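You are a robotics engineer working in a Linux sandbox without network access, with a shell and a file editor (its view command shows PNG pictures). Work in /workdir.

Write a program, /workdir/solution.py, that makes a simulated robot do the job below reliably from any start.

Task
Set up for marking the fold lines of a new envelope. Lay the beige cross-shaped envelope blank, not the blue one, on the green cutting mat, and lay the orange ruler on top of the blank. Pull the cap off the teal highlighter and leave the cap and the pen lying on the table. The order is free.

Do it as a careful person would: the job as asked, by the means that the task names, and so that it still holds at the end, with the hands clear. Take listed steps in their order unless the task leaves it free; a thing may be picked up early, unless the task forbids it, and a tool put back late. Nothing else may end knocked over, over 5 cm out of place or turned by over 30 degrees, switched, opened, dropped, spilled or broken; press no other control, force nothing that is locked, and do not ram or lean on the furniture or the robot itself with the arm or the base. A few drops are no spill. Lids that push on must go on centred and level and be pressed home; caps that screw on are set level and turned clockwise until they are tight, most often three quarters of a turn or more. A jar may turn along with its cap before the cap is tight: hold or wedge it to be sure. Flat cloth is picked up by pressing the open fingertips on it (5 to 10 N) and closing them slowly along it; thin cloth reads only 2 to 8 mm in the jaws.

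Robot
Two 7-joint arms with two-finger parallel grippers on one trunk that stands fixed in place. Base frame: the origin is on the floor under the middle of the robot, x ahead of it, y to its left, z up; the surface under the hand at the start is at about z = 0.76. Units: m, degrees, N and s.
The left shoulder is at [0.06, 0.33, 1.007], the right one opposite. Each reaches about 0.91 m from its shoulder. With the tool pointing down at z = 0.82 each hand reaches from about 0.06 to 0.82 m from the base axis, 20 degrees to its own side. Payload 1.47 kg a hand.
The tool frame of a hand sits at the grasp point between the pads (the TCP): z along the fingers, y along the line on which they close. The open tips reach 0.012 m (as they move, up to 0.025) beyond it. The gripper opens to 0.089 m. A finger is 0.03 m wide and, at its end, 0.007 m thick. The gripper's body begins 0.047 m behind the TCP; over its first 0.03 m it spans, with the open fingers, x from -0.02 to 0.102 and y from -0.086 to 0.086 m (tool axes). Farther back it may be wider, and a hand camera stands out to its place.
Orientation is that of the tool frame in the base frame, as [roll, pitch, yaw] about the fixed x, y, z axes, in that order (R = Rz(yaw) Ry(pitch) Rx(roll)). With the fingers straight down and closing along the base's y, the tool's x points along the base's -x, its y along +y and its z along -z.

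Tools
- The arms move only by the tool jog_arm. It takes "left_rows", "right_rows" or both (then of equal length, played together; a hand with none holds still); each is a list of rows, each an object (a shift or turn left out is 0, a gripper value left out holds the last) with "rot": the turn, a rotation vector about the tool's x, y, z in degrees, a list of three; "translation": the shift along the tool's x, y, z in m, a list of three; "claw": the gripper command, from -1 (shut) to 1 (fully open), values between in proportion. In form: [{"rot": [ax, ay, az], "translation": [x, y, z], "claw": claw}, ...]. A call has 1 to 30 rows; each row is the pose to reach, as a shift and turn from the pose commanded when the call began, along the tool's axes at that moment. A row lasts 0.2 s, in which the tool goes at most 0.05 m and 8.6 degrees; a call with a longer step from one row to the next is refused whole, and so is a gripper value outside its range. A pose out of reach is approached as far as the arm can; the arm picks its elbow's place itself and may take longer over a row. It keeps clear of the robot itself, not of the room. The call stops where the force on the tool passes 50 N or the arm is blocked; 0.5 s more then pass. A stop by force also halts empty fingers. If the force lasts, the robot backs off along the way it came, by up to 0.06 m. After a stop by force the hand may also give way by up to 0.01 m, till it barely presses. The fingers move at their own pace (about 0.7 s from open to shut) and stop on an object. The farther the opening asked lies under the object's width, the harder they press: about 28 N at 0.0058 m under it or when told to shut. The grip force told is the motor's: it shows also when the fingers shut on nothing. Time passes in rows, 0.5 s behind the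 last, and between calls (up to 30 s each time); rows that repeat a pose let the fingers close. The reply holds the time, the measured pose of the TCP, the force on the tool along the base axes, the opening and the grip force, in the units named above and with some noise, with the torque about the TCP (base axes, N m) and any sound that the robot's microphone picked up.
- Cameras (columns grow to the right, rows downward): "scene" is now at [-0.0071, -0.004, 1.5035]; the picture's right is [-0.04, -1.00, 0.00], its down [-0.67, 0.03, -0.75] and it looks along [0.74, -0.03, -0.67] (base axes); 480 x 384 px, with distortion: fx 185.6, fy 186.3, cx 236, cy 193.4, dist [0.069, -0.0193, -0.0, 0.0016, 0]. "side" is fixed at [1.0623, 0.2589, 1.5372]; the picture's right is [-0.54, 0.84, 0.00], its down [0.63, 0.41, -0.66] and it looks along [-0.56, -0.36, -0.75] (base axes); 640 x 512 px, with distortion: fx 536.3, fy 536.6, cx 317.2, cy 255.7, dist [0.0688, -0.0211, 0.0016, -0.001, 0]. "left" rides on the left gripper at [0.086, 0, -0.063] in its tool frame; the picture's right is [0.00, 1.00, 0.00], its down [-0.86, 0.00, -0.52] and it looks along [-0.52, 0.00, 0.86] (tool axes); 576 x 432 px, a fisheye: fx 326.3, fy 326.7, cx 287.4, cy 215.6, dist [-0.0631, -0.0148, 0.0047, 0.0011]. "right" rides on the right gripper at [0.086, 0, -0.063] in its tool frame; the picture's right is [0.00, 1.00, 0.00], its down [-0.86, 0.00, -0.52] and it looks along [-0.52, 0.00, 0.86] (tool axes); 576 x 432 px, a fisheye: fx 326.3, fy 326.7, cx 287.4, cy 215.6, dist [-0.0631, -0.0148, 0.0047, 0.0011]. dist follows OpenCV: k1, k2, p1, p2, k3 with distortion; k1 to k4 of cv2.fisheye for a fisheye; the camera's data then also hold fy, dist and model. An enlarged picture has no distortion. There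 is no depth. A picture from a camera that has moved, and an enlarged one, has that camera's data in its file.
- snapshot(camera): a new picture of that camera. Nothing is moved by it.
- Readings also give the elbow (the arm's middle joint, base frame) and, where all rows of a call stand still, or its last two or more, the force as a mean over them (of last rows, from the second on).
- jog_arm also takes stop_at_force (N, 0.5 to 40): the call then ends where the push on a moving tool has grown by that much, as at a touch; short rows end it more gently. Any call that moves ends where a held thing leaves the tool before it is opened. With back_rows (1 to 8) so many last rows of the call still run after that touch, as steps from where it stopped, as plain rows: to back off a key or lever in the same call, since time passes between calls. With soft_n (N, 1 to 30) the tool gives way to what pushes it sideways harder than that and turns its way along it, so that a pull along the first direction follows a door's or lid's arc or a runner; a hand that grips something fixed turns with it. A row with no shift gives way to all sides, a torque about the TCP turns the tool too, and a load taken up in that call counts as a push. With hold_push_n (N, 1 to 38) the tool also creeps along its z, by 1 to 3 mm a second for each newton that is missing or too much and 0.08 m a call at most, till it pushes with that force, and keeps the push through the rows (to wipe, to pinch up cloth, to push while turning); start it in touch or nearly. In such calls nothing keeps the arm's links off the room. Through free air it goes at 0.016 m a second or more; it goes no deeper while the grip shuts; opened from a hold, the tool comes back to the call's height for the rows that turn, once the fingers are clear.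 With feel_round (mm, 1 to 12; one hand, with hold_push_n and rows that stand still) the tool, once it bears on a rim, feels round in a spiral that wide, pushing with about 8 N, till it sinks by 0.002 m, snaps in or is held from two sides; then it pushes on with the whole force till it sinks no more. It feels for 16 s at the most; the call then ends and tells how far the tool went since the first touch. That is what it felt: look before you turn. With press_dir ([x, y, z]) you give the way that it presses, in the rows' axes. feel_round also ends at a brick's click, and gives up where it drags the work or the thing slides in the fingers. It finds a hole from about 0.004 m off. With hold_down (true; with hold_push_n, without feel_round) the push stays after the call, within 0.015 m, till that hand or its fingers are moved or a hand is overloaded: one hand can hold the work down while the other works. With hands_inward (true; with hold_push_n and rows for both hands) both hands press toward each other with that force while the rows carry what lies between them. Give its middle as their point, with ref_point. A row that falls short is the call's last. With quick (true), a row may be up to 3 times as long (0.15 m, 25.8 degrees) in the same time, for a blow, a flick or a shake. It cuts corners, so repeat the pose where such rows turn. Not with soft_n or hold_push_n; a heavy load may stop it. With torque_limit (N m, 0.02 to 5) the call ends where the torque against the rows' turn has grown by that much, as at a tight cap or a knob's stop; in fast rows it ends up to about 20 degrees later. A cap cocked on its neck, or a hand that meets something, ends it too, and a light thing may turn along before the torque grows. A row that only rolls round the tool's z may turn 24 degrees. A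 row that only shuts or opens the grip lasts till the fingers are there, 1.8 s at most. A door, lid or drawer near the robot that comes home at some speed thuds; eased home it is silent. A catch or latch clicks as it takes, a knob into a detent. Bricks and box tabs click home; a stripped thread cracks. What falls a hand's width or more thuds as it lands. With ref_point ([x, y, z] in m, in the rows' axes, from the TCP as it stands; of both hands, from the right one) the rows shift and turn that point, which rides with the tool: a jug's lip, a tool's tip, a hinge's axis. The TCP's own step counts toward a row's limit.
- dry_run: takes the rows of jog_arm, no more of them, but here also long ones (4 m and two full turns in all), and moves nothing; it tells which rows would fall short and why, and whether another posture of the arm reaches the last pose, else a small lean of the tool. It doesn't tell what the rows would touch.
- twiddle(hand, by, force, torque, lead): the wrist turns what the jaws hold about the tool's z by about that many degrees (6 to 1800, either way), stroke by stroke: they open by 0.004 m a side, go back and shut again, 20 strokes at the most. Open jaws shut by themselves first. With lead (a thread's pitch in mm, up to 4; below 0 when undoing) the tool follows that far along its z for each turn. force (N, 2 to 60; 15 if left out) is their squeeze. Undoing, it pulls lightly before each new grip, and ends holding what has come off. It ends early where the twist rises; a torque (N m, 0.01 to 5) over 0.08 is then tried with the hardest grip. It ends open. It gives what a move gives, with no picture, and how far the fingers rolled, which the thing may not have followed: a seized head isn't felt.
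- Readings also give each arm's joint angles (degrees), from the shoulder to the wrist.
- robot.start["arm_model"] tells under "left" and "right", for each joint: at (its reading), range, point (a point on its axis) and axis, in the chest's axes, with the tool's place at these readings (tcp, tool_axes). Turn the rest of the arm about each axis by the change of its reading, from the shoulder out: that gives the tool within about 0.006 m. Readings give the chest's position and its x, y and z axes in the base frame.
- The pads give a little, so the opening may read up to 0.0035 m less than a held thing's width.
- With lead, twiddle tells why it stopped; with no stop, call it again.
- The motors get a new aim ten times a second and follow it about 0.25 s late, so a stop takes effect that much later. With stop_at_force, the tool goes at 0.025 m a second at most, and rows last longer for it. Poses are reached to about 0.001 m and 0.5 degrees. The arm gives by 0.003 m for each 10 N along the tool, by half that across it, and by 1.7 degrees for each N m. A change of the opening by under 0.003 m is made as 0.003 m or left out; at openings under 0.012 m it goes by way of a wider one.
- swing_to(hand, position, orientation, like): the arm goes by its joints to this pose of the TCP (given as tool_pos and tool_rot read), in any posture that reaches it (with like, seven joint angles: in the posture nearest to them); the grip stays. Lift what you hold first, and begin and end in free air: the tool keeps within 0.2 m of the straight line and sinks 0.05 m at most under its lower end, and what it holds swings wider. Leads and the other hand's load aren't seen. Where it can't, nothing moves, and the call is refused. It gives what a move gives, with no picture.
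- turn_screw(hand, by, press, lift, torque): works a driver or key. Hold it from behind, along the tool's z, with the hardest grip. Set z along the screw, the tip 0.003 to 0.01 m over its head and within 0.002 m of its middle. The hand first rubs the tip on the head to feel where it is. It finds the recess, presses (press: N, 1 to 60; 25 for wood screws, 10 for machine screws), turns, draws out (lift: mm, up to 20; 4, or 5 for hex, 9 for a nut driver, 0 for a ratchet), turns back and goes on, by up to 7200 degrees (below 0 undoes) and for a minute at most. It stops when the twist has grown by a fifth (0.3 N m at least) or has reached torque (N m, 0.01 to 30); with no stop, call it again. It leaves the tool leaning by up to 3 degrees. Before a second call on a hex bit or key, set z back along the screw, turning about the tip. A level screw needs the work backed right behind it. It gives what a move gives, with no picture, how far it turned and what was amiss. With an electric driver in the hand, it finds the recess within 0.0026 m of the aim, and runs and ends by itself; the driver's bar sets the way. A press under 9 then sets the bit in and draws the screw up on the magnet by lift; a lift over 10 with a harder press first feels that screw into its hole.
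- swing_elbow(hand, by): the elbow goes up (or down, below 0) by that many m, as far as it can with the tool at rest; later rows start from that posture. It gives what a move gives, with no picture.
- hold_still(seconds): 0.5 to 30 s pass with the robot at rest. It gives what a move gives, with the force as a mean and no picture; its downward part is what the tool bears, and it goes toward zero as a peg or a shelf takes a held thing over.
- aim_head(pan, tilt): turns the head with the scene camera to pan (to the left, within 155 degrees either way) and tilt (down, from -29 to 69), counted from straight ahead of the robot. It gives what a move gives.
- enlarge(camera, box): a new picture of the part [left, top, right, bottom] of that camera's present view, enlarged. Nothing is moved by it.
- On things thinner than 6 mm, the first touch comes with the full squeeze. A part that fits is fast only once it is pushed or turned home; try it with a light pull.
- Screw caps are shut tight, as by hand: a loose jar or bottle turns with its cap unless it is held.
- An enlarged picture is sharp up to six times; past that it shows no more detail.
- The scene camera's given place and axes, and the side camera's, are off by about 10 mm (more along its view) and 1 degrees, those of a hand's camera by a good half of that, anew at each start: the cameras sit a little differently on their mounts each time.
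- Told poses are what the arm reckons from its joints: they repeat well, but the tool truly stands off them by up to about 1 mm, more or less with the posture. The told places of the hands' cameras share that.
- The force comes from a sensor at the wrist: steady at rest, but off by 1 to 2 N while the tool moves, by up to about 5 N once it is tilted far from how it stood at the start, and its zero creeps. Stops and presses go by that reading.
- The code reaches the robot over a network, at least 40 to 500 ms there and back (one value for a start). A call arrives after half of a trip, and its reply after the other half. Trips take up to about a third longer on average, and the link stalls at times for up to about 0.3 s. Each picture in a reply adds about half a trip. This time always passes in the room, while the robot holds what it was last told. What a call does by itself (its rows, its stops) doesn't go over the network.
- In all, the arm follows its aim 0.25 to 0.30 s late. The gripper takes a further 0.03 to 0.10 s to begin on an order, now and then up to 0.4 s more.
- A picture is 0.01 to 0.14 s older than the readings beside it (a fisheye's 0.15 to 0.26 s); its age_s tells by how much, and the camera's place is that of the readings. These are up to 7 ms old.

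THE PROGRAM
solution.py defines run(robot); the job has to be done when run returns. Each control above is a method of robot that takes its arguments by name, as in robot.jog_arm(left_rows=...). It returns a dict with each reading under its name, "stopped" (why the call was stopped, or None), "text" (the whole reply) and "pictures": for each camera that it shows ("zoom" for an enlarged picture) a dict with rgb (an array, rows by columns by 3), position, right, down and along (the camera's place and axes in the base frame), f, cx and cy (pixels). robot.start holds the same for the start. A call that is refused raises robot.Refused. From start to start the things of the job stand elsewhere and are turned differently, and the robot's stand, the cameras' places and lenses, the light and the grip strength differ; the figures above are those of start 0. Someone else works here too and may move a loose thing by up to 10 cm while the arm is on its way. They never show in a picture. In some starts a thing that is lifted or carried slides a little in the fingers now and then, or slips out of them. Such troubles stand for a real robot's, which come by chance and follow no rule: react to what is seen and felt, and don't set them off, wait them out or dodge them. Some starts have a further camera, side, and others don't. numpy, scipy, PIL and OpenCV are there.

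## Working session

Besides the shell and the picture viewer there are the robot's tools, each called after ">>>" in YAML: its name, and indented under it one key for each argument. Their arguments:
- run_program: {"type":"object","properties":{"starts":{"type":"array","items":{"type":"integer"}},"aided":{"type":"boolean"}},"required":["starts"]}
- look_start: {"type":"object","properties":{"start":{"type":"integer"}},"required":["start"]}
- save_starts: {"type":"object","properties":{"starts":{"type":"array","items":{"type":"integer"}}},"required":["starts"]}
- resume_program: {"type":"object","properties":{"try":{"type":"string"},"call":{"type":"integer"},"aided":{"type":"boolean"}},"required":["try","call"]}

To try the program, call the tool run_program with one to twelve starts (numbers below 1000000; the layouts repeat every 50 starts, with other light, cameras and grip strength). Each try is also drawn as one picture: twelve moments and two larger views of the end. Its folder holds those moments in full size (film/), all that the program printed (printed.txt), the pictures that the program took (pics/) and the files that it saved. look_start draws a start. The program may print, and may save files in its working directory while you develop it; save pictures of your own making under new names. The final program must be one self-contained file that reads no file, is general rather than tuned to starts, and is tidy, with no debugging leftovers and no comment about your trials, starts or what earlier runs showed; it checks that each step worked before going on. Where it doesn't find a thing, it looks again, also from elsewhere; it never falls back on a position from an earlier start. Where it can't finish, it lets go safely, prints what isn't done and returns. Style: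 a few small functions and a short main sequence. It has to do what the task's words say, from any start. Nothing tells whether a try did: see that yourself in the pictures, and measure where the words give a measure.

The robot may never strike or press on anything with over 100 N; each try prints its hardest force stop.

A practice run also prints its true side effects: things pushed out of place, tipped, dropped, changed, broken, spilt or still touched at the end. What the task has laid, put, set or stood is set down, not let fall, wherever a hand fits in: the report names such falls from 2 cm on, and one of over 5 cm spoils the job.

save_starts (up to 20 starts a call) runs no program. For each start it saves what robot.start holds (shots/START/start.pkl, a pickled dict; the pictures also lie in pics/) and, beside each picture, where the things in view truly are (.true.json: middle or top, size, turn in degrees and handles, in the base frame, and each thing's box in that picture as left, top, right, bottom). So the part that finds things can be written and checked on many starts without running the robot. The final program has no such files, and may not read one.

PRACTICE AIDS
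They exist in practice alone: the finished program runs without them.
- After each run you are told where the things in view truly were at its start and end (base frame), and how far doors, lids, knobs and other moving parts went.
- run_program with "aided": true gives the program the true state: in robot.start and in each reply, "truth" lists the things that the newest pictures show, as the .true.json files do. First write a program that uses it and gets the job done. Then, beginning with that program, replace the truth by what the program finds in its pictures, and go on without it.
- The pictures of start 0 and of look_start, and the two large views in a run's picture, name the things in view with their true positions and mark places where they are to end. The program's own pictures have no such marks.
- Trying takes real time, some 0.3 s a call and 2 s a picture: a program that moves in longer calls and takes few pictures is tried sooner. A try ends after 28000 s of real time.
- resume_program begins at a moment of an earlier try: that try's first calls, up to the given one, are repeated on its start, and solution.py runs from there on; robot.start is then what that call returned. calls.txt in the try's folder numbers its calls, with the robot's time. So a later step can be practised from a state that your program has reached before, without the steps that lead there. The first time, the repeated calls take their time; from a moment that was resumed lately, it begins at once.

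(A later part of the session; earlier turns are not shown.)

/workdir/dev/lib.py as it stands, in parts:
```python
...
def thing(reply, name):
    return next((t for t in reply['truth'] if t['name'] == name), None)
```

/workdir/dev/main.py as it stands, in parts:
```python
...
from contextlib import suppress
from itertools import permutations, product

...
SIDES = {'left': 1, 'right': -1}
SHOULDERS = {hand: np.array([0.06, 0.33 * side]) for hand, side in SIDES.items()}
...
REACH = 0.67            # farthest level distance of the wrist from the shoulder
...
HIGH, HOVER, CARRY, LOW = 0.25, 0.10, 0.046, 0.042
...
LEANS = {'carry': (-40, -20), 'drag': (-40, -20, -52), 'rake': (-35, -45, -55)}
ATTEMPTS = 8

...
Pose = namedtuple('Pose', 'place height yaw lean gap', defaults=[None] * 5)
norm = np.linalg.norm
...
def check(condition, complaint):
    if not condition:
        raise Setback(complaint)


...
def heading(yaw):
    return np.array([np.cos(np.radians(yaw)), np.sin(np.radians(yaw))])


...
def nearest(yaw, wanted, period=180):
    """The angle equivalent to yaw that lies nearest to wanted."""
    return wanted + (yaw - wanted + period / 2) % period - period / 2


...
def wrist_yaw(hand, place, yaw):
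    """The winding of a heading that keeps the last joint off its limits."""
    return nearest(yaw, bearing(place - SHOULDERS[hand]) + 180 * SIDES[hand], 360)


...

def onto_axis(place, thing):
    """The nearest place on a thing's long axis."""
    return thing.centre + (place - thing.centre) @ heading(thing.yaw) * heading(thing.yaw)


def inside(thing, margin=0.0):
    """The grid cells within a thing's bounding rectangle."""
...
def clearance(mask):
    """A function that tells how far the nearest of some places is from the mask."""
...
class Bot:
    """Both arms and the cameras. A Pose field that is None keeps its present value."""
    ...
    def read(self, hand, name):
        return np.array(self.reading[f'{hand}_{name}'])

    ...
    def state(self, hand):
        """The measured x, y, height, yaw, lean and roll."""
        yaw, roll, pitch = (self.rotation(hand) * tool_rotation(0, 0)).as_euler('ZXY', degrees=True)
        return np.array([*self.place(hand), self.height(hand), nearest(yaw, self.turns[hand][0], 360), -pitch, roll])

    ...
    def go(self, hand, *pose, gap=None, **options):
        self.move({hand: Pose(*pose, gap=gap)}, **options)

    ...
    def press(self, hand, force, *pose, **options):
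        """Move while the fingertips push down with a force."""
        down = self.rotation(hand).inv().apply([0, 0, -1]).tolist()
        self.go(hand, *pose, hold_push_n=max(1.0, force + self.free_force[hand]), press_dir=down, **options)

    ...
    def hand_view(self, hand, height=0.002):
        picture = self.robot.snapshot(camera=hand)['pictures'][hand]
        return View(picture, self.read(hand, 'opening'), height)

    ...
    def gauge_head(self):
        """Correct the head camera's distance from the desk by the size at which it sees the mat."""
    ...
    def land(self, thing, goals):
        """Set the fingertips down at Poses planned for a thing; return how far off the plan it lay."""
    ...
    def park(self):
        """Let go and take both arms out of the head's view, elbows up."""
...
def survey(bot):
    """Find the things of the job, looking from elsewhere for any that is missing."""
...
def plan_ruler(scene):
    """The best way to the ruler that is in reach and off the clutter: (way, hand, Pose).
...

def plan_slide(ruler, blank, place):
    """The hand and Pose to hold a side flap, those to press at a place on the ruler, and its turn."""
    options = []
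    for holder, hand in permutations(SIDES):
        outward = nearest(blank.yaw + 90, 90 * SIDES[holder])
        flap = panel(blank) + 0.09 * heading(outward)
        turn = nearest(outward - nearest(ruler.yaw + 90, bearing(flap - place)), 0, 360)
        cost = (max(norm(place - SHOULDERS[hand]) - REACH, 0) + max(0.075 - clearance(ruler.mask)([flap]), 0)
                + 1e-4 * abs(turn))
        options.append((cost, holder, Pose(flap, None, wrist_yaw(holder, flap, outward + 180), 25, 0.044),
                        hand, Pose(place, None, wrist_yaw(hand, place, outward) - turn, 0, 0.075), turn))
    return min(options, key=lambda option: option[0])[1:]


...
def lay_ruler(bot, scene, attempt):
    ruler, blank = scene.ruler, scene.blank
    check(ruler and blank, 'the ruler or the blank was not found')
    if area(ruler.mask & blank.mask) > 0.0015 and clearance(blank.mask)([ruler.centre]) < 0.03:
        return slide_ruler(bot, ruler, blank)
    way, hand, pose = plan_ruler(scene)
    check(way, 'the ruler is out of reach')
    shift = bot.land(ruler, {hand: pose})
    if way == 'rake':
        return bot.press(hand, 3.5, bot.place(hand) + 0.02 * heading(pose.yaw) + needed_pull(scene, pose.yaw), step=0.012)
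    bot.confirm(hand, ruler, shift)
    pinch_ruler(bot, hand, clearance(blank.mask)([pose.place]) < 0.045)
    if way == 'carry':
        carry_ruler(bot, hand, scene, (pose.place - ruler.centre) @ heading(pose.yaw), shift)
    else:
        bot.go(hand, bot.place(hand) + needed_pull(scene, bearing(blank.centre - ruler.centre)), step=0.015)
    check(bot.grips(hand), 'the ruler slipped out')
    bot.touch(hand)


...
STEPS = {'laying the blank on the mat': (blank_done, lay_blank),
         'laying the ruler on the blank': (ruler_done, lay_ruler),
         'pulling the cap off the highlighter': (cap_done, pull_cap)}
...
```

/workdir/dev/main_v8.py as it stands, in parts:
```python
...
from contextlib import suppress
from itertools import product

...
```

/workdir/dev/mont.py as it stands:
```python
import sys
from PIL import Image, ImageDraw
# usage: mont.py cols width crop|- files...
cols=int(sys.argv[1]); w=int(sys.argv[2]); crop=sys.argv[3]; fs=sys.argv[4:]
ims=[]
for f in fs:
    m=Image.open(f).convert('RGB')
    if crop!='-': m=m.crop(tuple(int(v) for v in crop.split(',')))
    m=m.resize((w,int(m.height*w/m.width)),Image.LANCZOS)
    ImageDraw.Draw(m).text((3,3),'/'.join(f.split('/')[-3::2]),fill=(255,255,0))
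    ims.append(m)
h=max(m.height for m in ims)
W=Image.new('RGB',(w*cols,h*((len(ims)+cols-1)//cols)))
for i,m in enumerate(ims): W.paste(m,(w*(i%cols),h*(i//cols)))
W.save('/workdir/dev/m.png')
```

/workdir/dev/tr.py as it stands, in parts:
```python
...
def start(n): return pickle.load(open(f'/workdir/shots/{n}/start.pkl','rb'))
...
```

View /workdir/dev/m.png

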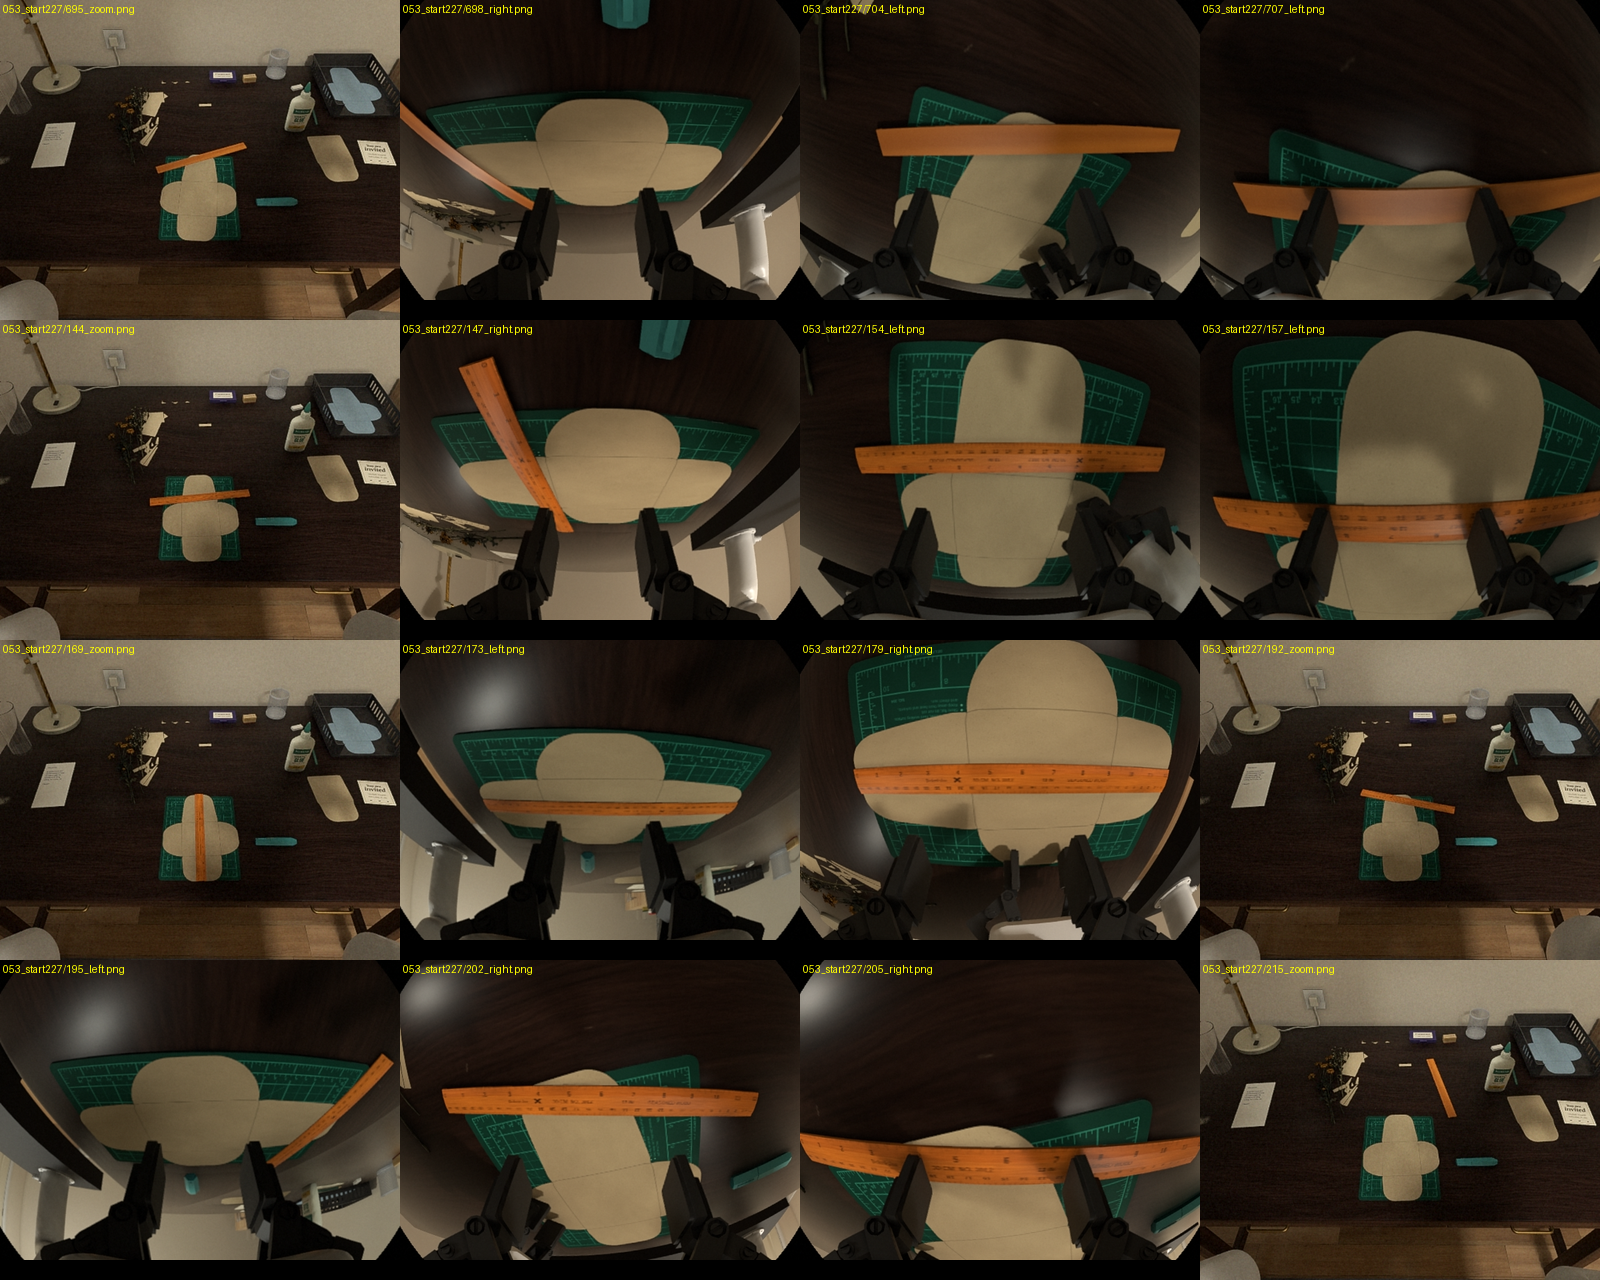

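```bash
cd /workdir && ls runs/053_start227/film; awk '$1>=146 && $1<=185' runs/053_start227/calls.txt | tr '\n' ';'; P=runs/053_start227/pics; python dev/mont.py 3 520 - $P/205_right.png $P/215_zoom.png $P/219_right.png $P/222_right.png $P/236_right.png $P/275_left.png $P/279_left.png $P/448_left.png $P/451_left.png
```

```text
00_151s.png
01_190s.png
02_224s.png
03_278s.png
04_347s.png
05_409s.png
06_510s.png
07_600s.png
08_747s.png
09_928s.png
10_1086s.png
11_1301s.png
146 294.6 s jog_arm;147 296.0 s jog_arm;148 299.9 s jog_arm;149 305.2 s jog_arm;150 306.8 s jog_arm;151 308.0 s jog_arm;152 310.8 s jog_arm;153 314.6 s jog_arm;154 316.0 s aim_head;155 316.5 s enlarge;156 320.7 s jog_arm;157 322.5 s jog_arm;158 323.0 s snapshot;159 325.1 s jog_arm;160 327.1 s jog_arm;161 328.5 s jog_arm;162 332.3 s jog_arm;163 334.1 s jog_arm;164 334.7 s snapshot;165 336.5 s jog_arm;166 339.0 s jog_arm;167 339.5 s snapshot;168 341.2 s jog_arm;169 346.6 s jog_arm;170 348.4 s jog_arm;171 352.8 s jog_arm;172 354.0 s jog_arm;173 356.6 s jog_arm;174 360.6 s jog_arm;175 362.0 s aim_head;176 362.5 s enlarge;177 367.2 s jog_arm;178 369.8 s jog_arm;179 370.3 s snapshot;180 372.3 s jog_arm;181 374.6 s jog_arm;182 375.1 s snapshot;183 376.9 s jog_arm;184 379.1 s jog_arm;185 380.6 s jog_arm;
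```

View /workdir/dev/m.png

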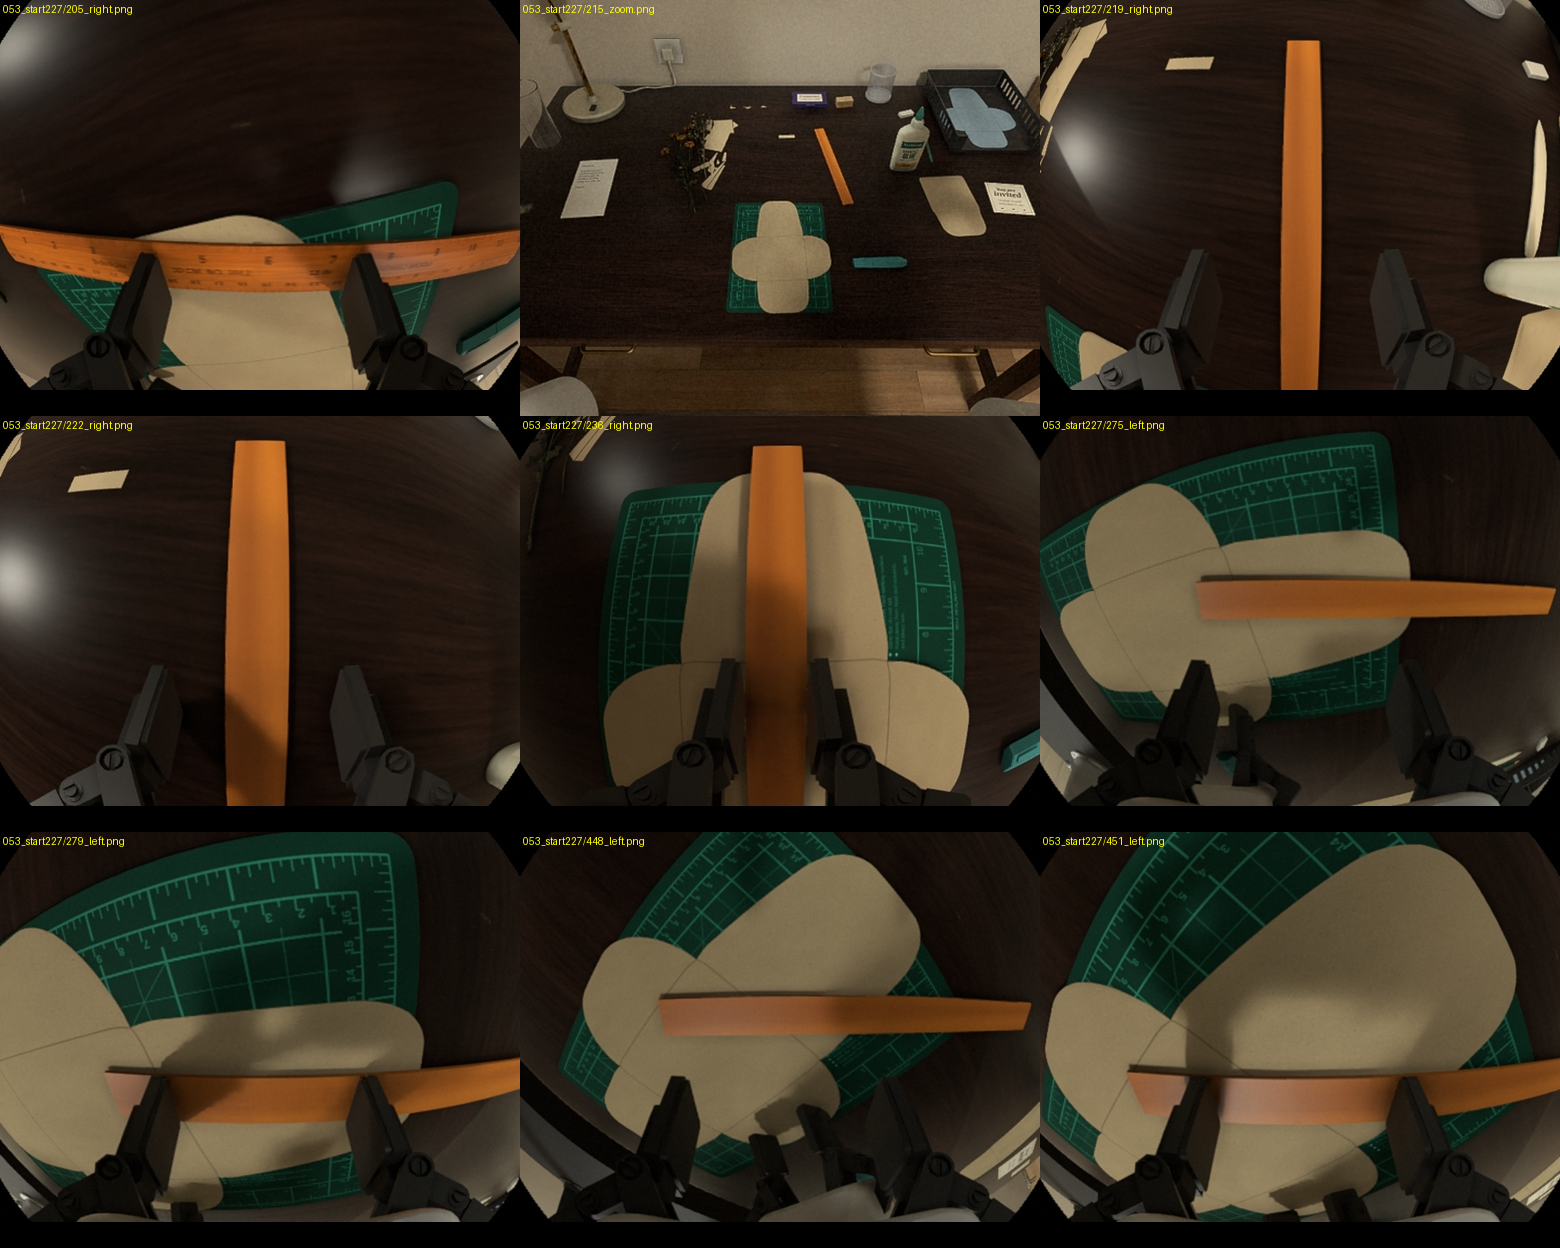

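```bash
cd /workdir && cat > dev/x3.py <<'E'

def run(robot):
    bot = Bot(robot)
    bot.turns = {'left': (270.0, 25.0), 'right': (-200.0, 0.0)}
    print({k: v for k, v in robot.start.items() if 'right' in k or k == 'stopped'}, robot.start.get('text', '')[:600])
    print(bot.state('right'))
    bot.hand_view('right'); bot.hand_view('left')
E
cat dev/main.py dev/x3.py > solution.py
```

```text
(no output)
```

>>> resume_program:
  try: "053_start227"
  call: 170

```text
start 227: the program ran to its end; ended at 350 s after 2 calls; force stops 0; side effects: ruler is still touched; blank is still touched; picture: runs/054_start227/film.png
truly, at the start (base frame, m): envelope blank middle [0.504, 0.267, 0.761], its own corners [[0.375, 0.338, 0.76], [0.357, 0.254, 0.76], [0.642, 0.2, 0.765], [0.657, 0.272, 0.765]], 100% lying open; green mat top [0.5, 0.001, 0.762], turned 0.0 degrees; ruler middle [0.765, -0.005, 0.761], turned -47.0 degrees; highlighter middle [0.47, -0.23, 0.768], turned -89.0 degrees; highlighter cap middle [0.469, -0.183, 0.769], turned 91.0 degrees; cutting mat middle [0.5, 0.0, 0.761], turned 0.0 degrees; long thin paper wedge middle [0.747, 0.169, 0.76], its own corners [[0.703, 0.192, 0.76], [0.699, 0.179, 0.76], [0.794, 0.151, 0.76], [0.793, 0.155, 0.76]], 100% lying open; long wide paper wedge middle [0.76, 0.176, 0.76], its own corners [[0.716, 0.208, 0.761], [0.703, 0.194, 0.76], [0.81, 0.151, 0.761], [0.716, 0.208, 0.761]], 100% lying open; glue nozzle middle [0.783, -0.34, 0.935], turned to 0.0 degrees (shut 0.0, open 180.0); left table drawer middle [0.487, 0.37, 0.664], slid to 0.0 (shut 0.0, open 0.31); paper scrap middle [0.779, 0.192, 0.76], its own corners [[0.772, 0.196, 0.76], [0.764, 0.187, 0.76], [0.79, 0.193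, 0.76], [0.79, 0.193, 0.76]], 100% lying open; paper strip middle [0.781, 0.184, 0.76], its own corners [[0.753, 0.184, 0.76], [0.753, 0.184, 0.76], [0.804, 0.184, 0.76], [0.788, 0.191, 0.76]], 100% lying open; paper strip middle [0.786, 0.216, 0.76], its own corners [[0.766, 0.233, 0.76], [0.793, 0.192, 0.76], [0.808, 0.201, 0.76], [0.777, 0.239, 0.76]], 100% lying open; right table drawer middle [0.487, -0.37, 0.664], slid to 0.0 (shut 0.0, open 0.31); paper scrap middle [0.808, 0.172, 0.76], its own corners [[0.797, 0.174, 0.76], [0.803, 0.166, 0.76], [0.803, 0.166, 0.76], [0.816, 0.174, 0.76]], 100% lying open
truly, at the end (base frame, m): envelope blank middle [0.498, -0.004, 0.764], its own corners [[0.355, 0.034, 0.763], [0.358, -0.052, 0.763], [0.648, -0.036, 0.763], [0.646, 0.038, 0.763]], 100% lying open; green mat top [0.5, 0.001, 0.762], turned 0.0 degrees; ruler middle [0.626, -0.023, 0.765], turned 32.0 degrees; highlighter middle [0.47, -0.23, 0.768], turned -89.0 degrees; cutting mat middle [0.5, 0.0, 0.761], turned 0.0 degrees; long thin paper wedge middle [0.747, 0.169, 0.76], its own corners [[0.703, 0.192, 0.76], [0.699, 0.179, 0.76], [0.794, 0.151, 0.76], [0.793, 0.155, 0.76]], 100% lying open; long wide paper wedge middle [0.76, 0.176, 0.76], its own corners [[0.716, 0.208, 0.761], [0.703, 0.194, 0.76], [0.81, 0.151, 0.761], [0.716, 0.208, 0.761]], 100% lying open; highlighter cap middle [0.469, -0.183, 0.769], turned 91.0 degrees; paper strip middle [0.781, 0.184, 0.76], its own corners [[0.753, 0.184, 0.76], [0.753, 0.184, 0.76], [0.804, 0.184, 0.76], [0.788, 0.191, 0.76]], 100% lying open; paper scrap middle [0.779, 0.192, 0.76], its own corners [[0.772, 0.196, 0.76], [0.764, 0.187, 0.76], [0.79, 0.193, 0.76], [0.79, 0.193, 0.76]], 100% lying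 open; paper scrap middle [0.808, 0.172, 0.76], its own corners [[0.797, 0.174, 0.76], [0.803, 0.166, 0.76], [0.803, 0.166, 0.76], [0.816, 0.174, 0.76]], 100% lying open; paper strip middle [0.829, 0.155, 0.76], its own corners [[0.812, 0.16, 0.76], [0.81, 0.151, 0.76], [0.846, 0.152, 0.76], [0.846, 0.157, 0.76]], 100% lying open; short paper wedge middle [0.822, 0.185, 0.76], its own corners [[0.804, 0.198, 0.76], [0.792, 0.187, 0.761], [0.846, 0.177, 0.761], [0.804, 0.198, 0.76]], 100% lying open; paper strip middle [0.786, 0.216, 0.76], its own corners [[0.766, 0.233, 0.76], [0.793, 0.192, 0.76], [0.808, 0.201, 0.76], [0.777, 0.239, 0.76]], 100% lying open; paper strip middle [0.92, -0.023, 0.76], its own corners [[0.912, 0.0, 0.76], [0.914, -0.046, 0.76], [0.927, -0.046, 0.76], [0.925, 0.0, 0.76]], 100% lying open; left table drawer middle [0.487, 0.37, 0.664], slid to 0.0 (shut 0.0, open 0.31)
truly, parts that move: glue nozzle turns from 0 (shut) to 180 (open) degrees: 0 at the start, 0 to 0 on the way, 0 at the end; left table drawer slides from 0 (shut) to 310 (open) mm: 0 at the start, 0 to 0 on the way, 0 at the end; right table drawer slides from 0 (shut) to 310 (open) mm: 0 at the start, 0 to 0 on the way, 0 at the end
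{'stopped': None, 'right_tool_pos': [0.6255, -0.0037, 0.7824], 'right_tool_rot': [180.0, -0.2, -90.9], 'right_force': [0.1, -0.1, 0.4], 'right_moment': [0.04, -0.01, 0.03], 'right_opening': 0.0753, 'right_finger_force': 0.4, 'right_joint angles': [13.9, 50.8, 23.5, 76.5, -21.7, 57.3, 132.4], 'right_elbow': [0.3051, -0.2481, 1.155], "right joints allow a turn about the tool's z of": [70.0, -320.0]} time_s: 348.4
left_tool_pos: [0.4873, 0.0883, 0.7909]
left_tool_rot: [179.9, 24.8, 88.4]
left_force: [-0.2, 0.5, 5.8]
left_still pressing with: 6.2
left_moment: [0.0, 0.02, -0.02]
left_opening: 0.0441
left_finger_force: 0.8
left_joint angles: [-9.7, 20.7, 33.8, 131.4, 28.8, 25.2, 84.4]
left_elbow: [0.2071, 0.3259, 1.2661]
right_tool_pos: [0.6255, -0.0037, 0.7824]
right_tool_rot: [180.0, -0.2, -90.9]
right_force: [0.1, -0.1, 0.4]
right_moment: [0.04, -0.01, 0.03]
right_opening: 0.0753
right_finger_force: 0.4
right_joint angles: [13.9, 50.8, 23.5, 76.5, -21.7, 57.3, 132.4]
right_elbow: [0.3051, 
[ 6.255e-01 -3.700e-03  2.240e-02 -2.709e+02 -2.000e-01  0.000e+00]
```

```bash
cd /workdir; ls runs/054_start227/pics runs/054_start227/film | tr '\n' ' '; python dev/mont.py 2 520 - $(ls runs/054_start227/pics/*.png | tail -2)
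```

```text
runs/054_start227/film: 00_151s.png 01_159s.png 02_179s.png 03_190s.png 04_211s.png 05_224s.png 06_250s.png 07_265s.png 08_295s.png 09_311s.png 10_347s.png 11_350s.png  runs/054_start227/pics: 211_right.json 211_right.png 212_left.json 212_left.png 
```

View /workdir/dev/m.png

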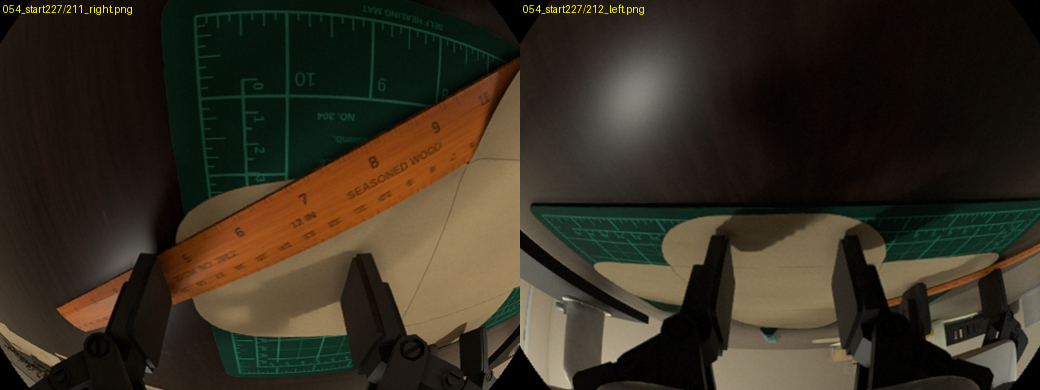

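```bash
cd /workdir && python - <<'E'
p='dev/main.py'; s=open(p).read()
a=s.index('def plan_slide'); b=s.index("    way, hand, pose = plan_ruler(scene)")
s=s[:a]+'''def plan_slide(ruler, blank):
    """The hand and Pose to press on a ruler that lies too near the paper for a pinch, if it does."""
    along = heading(ruler.yaw)
    place = ruler.centre + np.clip((blank.centre - ruler.centre) @ along, -0.05, 0.05) * along
    hand = min(SIDES, key=lambda hand: norm(place - SHOULDERS[hand]))
    if clearance(blank.mask)([ruler.centre]) < 0.03 and norm(place - SHOULDERS[hand]) < REACH:
        return hand, Pose(place, None, nearest(ruler.yaw + 90, 225 * SIDES[hand]), 0, 0.05)


def slide_ruler_off(bot, ruler, blank, hand, pose):
    """Hold the blank and slide the ruler off its far end.

    A pinch on the paper would crease it, and sliding inward would push the ruler under a flap.
    """
    holder = next(other for other in SIDES if other != hand)
    away = heading(blank.yaw)
    flap = blank.centre - (blank.length / 2 - 0.03) * away
    bot.land(blank, {holder: Pose(flap, None, wrist_yaw(holder, flap, blank.yaw), 25, 0.05)})
    bot.press(holder, 6, wait=1, hold_down=True)
    bot.land(ruler, {hand: pose})
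    distance = blank.length / 2 + 0.065 - (ruler.centre - blank.centre) @ away
    bot.press(hand, 3, wait=1)
    bot.press(hand, 3, bot.place(hand) + distance * away, step=0.004)


def lay_ruler(bot, scene, attempt):
    ruler, blank = scene.ruler, scene.blank
    check(ruler and blank, 'the ruler or the blank was not found')
    slide = plan_slide(ruler, blank)
    if slide:
        return slide_ruler_off(bot, ruler, blank, *slide)
'''+s[b:]
def rep(a,b):
    global s
    assert s.count(a)==1,(a,s.count(a)); s=s.replace(a,b)
rep('''def onto_axis(place, thing):
    """The nearest place on a thing's long axis."""
    return thing.centre + (place - thing.centre) @ heading(thing.yaw) * heading(thing.yaw)


''','')
rep("from itertools import permutations, product","from itertools import product")
rep("ATTEMPTS = 8","ATTEMPTS = 10")
open(p,'w').write(s)
E
cat > dev/x2.py <<'E'

def show(bot, tag):
    s = survey(bot)
    d = lambda t: None if not t else (np.round((t.centre - (s.mat.centre if s.mat else 0))*1000).astype(int).tolist(), round(t.yaw))
    print(tag, 'blank', d(s.blank), 'ruler', d(s.ruler), 'pen', d(s.pen and s.pen[0]))
    return s

true_carry = carry_ruler
def carry_ruler(bot, hand, scene, offset, shift):
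    if TESTS:
        x, y, th = TESTS.pop(0); print('STAGE', x, y, th)
        scene = scene._replace(blank=scene.blank._replace(centre=scene.blank.centre + [x, y], yaw=th))
        bot.go(hand, None, CARRY, step=0.005)
    true_carry(bot, hand, scene, offset, shift)

def run(robot):
    bot = Bot(robot)
    bot.turns = {h: (180.0 * s, 0.0) for h, s in SIDES.items()}
    bot.gauge_head()
    names = list(STEPS)[:2]; setbacks = 0
    for k in range(ROUNDS):
        scene = show(bot, '   ')
        name = next((n for n in names if not STEPS[n][0](scene)), None)
        if not name or setbacks > 4: return
        try:
            if 'ruler' in name and scene.ruler and scene.blank:
                r, b = scene.ruler, scene.blank
                print('    ruler step: clear %.3f' % clearance(b.mask)([r.centre]), 'slide' if plan_slide(r, b) else plan_ruler(scene)[0])
            else: print('    blank step')
            STEPS[name][1](bot, scene, k)
        except Setback as e:
            print('    setback', e); setbacks += 1
    bot.park()
E
(cat dev/main.py dev/x2.py; echo "ROUNDS=16; TESTS=[(.07,0,80),(.09,-.03,40),(.1,0,-10),(.06,-.07,-30)]") > solution.py
```

```text
(no output)
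```

>>> resume_program:
  try: "048_start217"
  call: 66

```text
start 217: the program ran to its end; ended at 641 s after 289 calls; force stops 0; side effects: none; picture: runs/055_start217/film.png
truly, at the start (base frame, m): envelope blank middle [0.454, 0.317, 0.761], its own corners [[0.325, 0.388, 0.76], [0.307, 0.304, 0.76], [0.592, 0.25, 0.765], [0.607, 0.322, 0.765]], 100% lying open; green mat top [0.45, 0.051, 0.762], turned 0.0 degrees; ruler middle [0.664, -0.016, 0.761], turned -105.0 degrees; highlighter middle [0.42, -0.18, 0.768], turned -89.0 degrees; highlighter cap middle [0.419, -0.133, 0.769], turned 91.0 degrees; cutting mat middle [0.45, 0.05, 0.761], turned 0.0 degrees; glue nozzle middle [0.733, -0.29, 0.935], turned to 0.0 degrees (shut 0.0, open 180.0); glue bottle middle [0.733, -0.29, 0.842], turned -90.0 degrees; finished envelope middle [0.617, -0.391, 0.761], its own corners [[0.505, -0.356, 0.76], [0.511, -0.442, 0.76], [0.594, -0.43, 0.761], [0.589, -0.356, 0.761]], 52% lying open; right table drawer middle [0.437, -0.32, 0.664], slid to 0.0 (shut 0.0, open 0.31); long thin paper wedge middle [0.697, 0.219, 0.76], its own corners [[0.653, 0.242, 0.76], [0.649, 0.229, 0.76], [0.744, 0.201, 0.76], [0.743, 0.205, 0.76]], 100% lying open; long wide paper wedge middle [0.71, 0.226, 0.76], its own corners [[0.666, 0.258, 0.761], [0.653, 0.244, 0.76], [0.76, 0.201, 0.761], [0.666, 0.258, 0.761]], 100% lying open; paper scrap middle [0.731, 0.222, 0.76], its own corners [[0.725, 0.226, 0.76], [0.725, 0.226, 0.76], [0.733, 0.217, 0.76], [0.733, 0.228, 0.76]], 100% lying open; paper scrap middle [0.729, 0.242, 0.76], its own corners [[0.722, 0.246, 0.76], [0.714, 0.237, 0.76], [0.74, 0.243, 0.76], [0.74, 0.243, 0.76]], 100% lying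 open; paper strip middle [0.731, 0.234, 0.76], its own corners [[0.703, 0.234, 0.76], [0.703, 0.234, 0.76], [0.754, 0.234, 0.76], [0.738, 0.241, 0.76]], 100% lying open; paper strip middle [0.736, 0.266, 0.76], its own corners [[0.716, 0.283, 0.76], [0.743, 0.242, 0.76], [0.758, 0.251, 0.76], [0.727, 0.289, 0.76]], 100% lying open
truly, at the end (base frame, m): envelope blank middle [0.45, 0.055, 0.763], its own corners [[0.305, 0.089, 0.763], [0.311, 0.003, 0.763], [0.601, 0.028, 0.763], [0.596, 0.102, 0.763]], 100% lying open; green mat top [0.451, 0.05, 0.762], turned 0.0 degrees; ruler middle [0.459, 0.055, 0.764], turned -176.0 degrees; highlighter middle [0.42, -0.18, 0.768], turned -89.0 degrees; left table drawer middle [0.437, 0.42, 0.664], slid to 0.0 (shut 0.0, open 0.31); invitation card middle [0.62, -0.54, 0.76], its own corners [[0.573, -0.486, 0.76], [0.563, -0.583, 0.76], [0.666, -0.594, 0.76], [0.677, -0.497, 0.76]], 100% lying open; finished envelope middle [0.617, -0.391, 0.761], its own corners [[0.505, -0.356, 0.76], [0.511, -0.442, 0.76], [0.594, -0.43, 0.761], [0.589, -0.356, 0.761]], 52% lying open; right table drawer middle [0.437, -0.32, 0.664], slid to 0.0 (shut 0.0, open 0.31); letter middle [0.66, 0.55, 0.76], its own corners [[0.551, 0.593, 0.76], [0.56, 0.488, 0.76], [0.769, 0.507, 0.76], [0.76, 0.611, 0.76]], 100% lying open; blank paper label middle [0.63, -0.65, 0.76], its own corners [[0.597, -0.662, 0.76], [0.656, -0.673, 0.76], [0.662, -0.638, 0.76], [0.603, -0.628, 0.76]], 100% lying open; glue nozzle middle [0.733, -0.29, 0.935], turned to 0.0 degrees (shut 0.0, open 180.0); highlighter cap middle [0.419, -0.133, 0.769], turned 91.0 degrees
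truly, parts that move: glue nozzle turns from 0 (shut) to 180 (open) degrees: 0 at the start, 0 to 0 on the way, 0 at the end; right table drawer slides from 0 (shut) to 310 (open) mm: 0 at the start, 0 to 0 on the way, 0 at the end; left table drawer slides from 0 (shut) to 310 (open) mm: 0 at the start, 0 to 0 on the way, 0 at the end
    blank ([-12, -2], 0) ruler ([137, -23], 72) pen ([-32, -222], 89)
    ruler step: clear 0.013 slide
    blank ([-2, -4], -2) ruler ([184, -24], 75) pen ([-32, -222], 90)
    ruler step: clear 0.030 carry
STAGE 0.07 0 80
    blank ([1, -4], -3) ruler ([75, -9], 79) pen ([-32, -224], 88)
    ruler step: clear 0.000 slide
    blank ([2, -2], -1) ruler ([176, -17], 81) pen ([-32, -224], 88)
    ruler step: clear 0.020 slide
    blank ([2, 0], -1) ruler ([208, -19], 81) pen ([-32, -224], 88)
    ruler step: clear 0.052 carry
STAGE 0.09 -0.03 40
    blank ([1, 0], -3) ruler ([101, -28], 40) pen ([-32, -222], 90)
    ruler step: clear 0.000 slide
    blank ([2, 1], -1) ruler ([217, -34], 41) pen ([-32, -222], 90)
    ruler step: clear 0.063 carry
STAGE 0.1 0 -10
    setback the blank is not under the hand
    blank ([2, 1], 0) ruler ([104, 4], -10) pen ([-32, -222], 89)
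    ruler step: clear 0.000 slide
    blank ([2, 3], -1) ruler ([221, 1], -11) pen ([-32, -222], 90)
    ruler step: clear 0.067 carry
STAGE 0.06 -0.07 -30
    blank ([1, 4], 1) ruler ([59, -61], -32) pen ([-33, -222], 90)
    ruler step: clear 0.000 slide
    blank ([2, 5], 3) ruler ([214, -61], -32) pen ([-33, -222], -90)
    ruler step: clear 0.080 carry
    blank ([3, 6], 3) ruler ([11, 5], 3) pen ([-33, -222], 90)
```

```bash
cd /workdir; cp dev/main.py solution.py; cp dev/main.py dev/main_v9.py; python dev/mont.py 6 260 230,130,520,500 $(ls runs/055_start217/pics/*zoom.png | tail -12); python -c "
from PIL import Image; print(Image.open('$(ls runs/055_start217/pics/*zoom.png | tail -1)').size)"
```

```text
(480, 384)
```

View /workdir/dev/m.png

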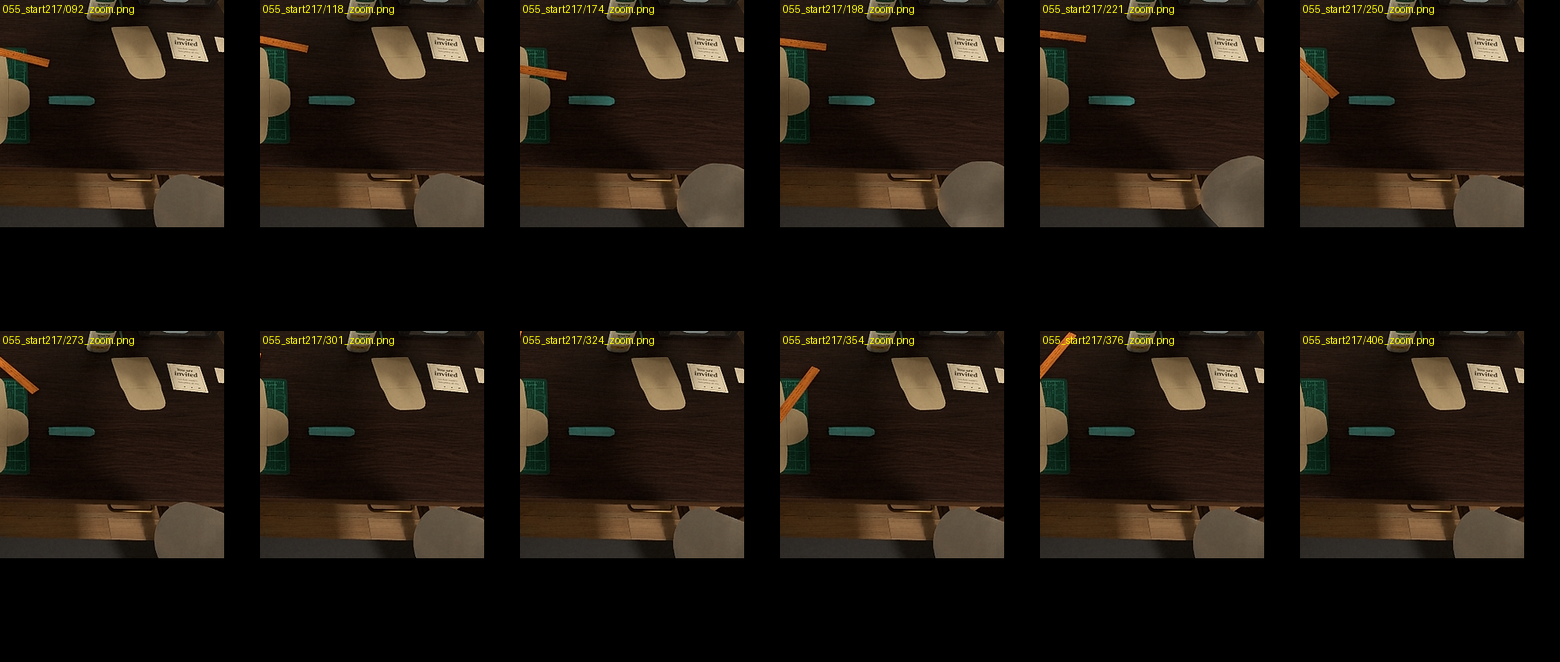

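```bash
cd /workdir && python dev/mont.py 6 240 130,100,320,300 $(ls runs/055_start217/pics/*zoom.png | tail -12)
```

```text
(no output)
```

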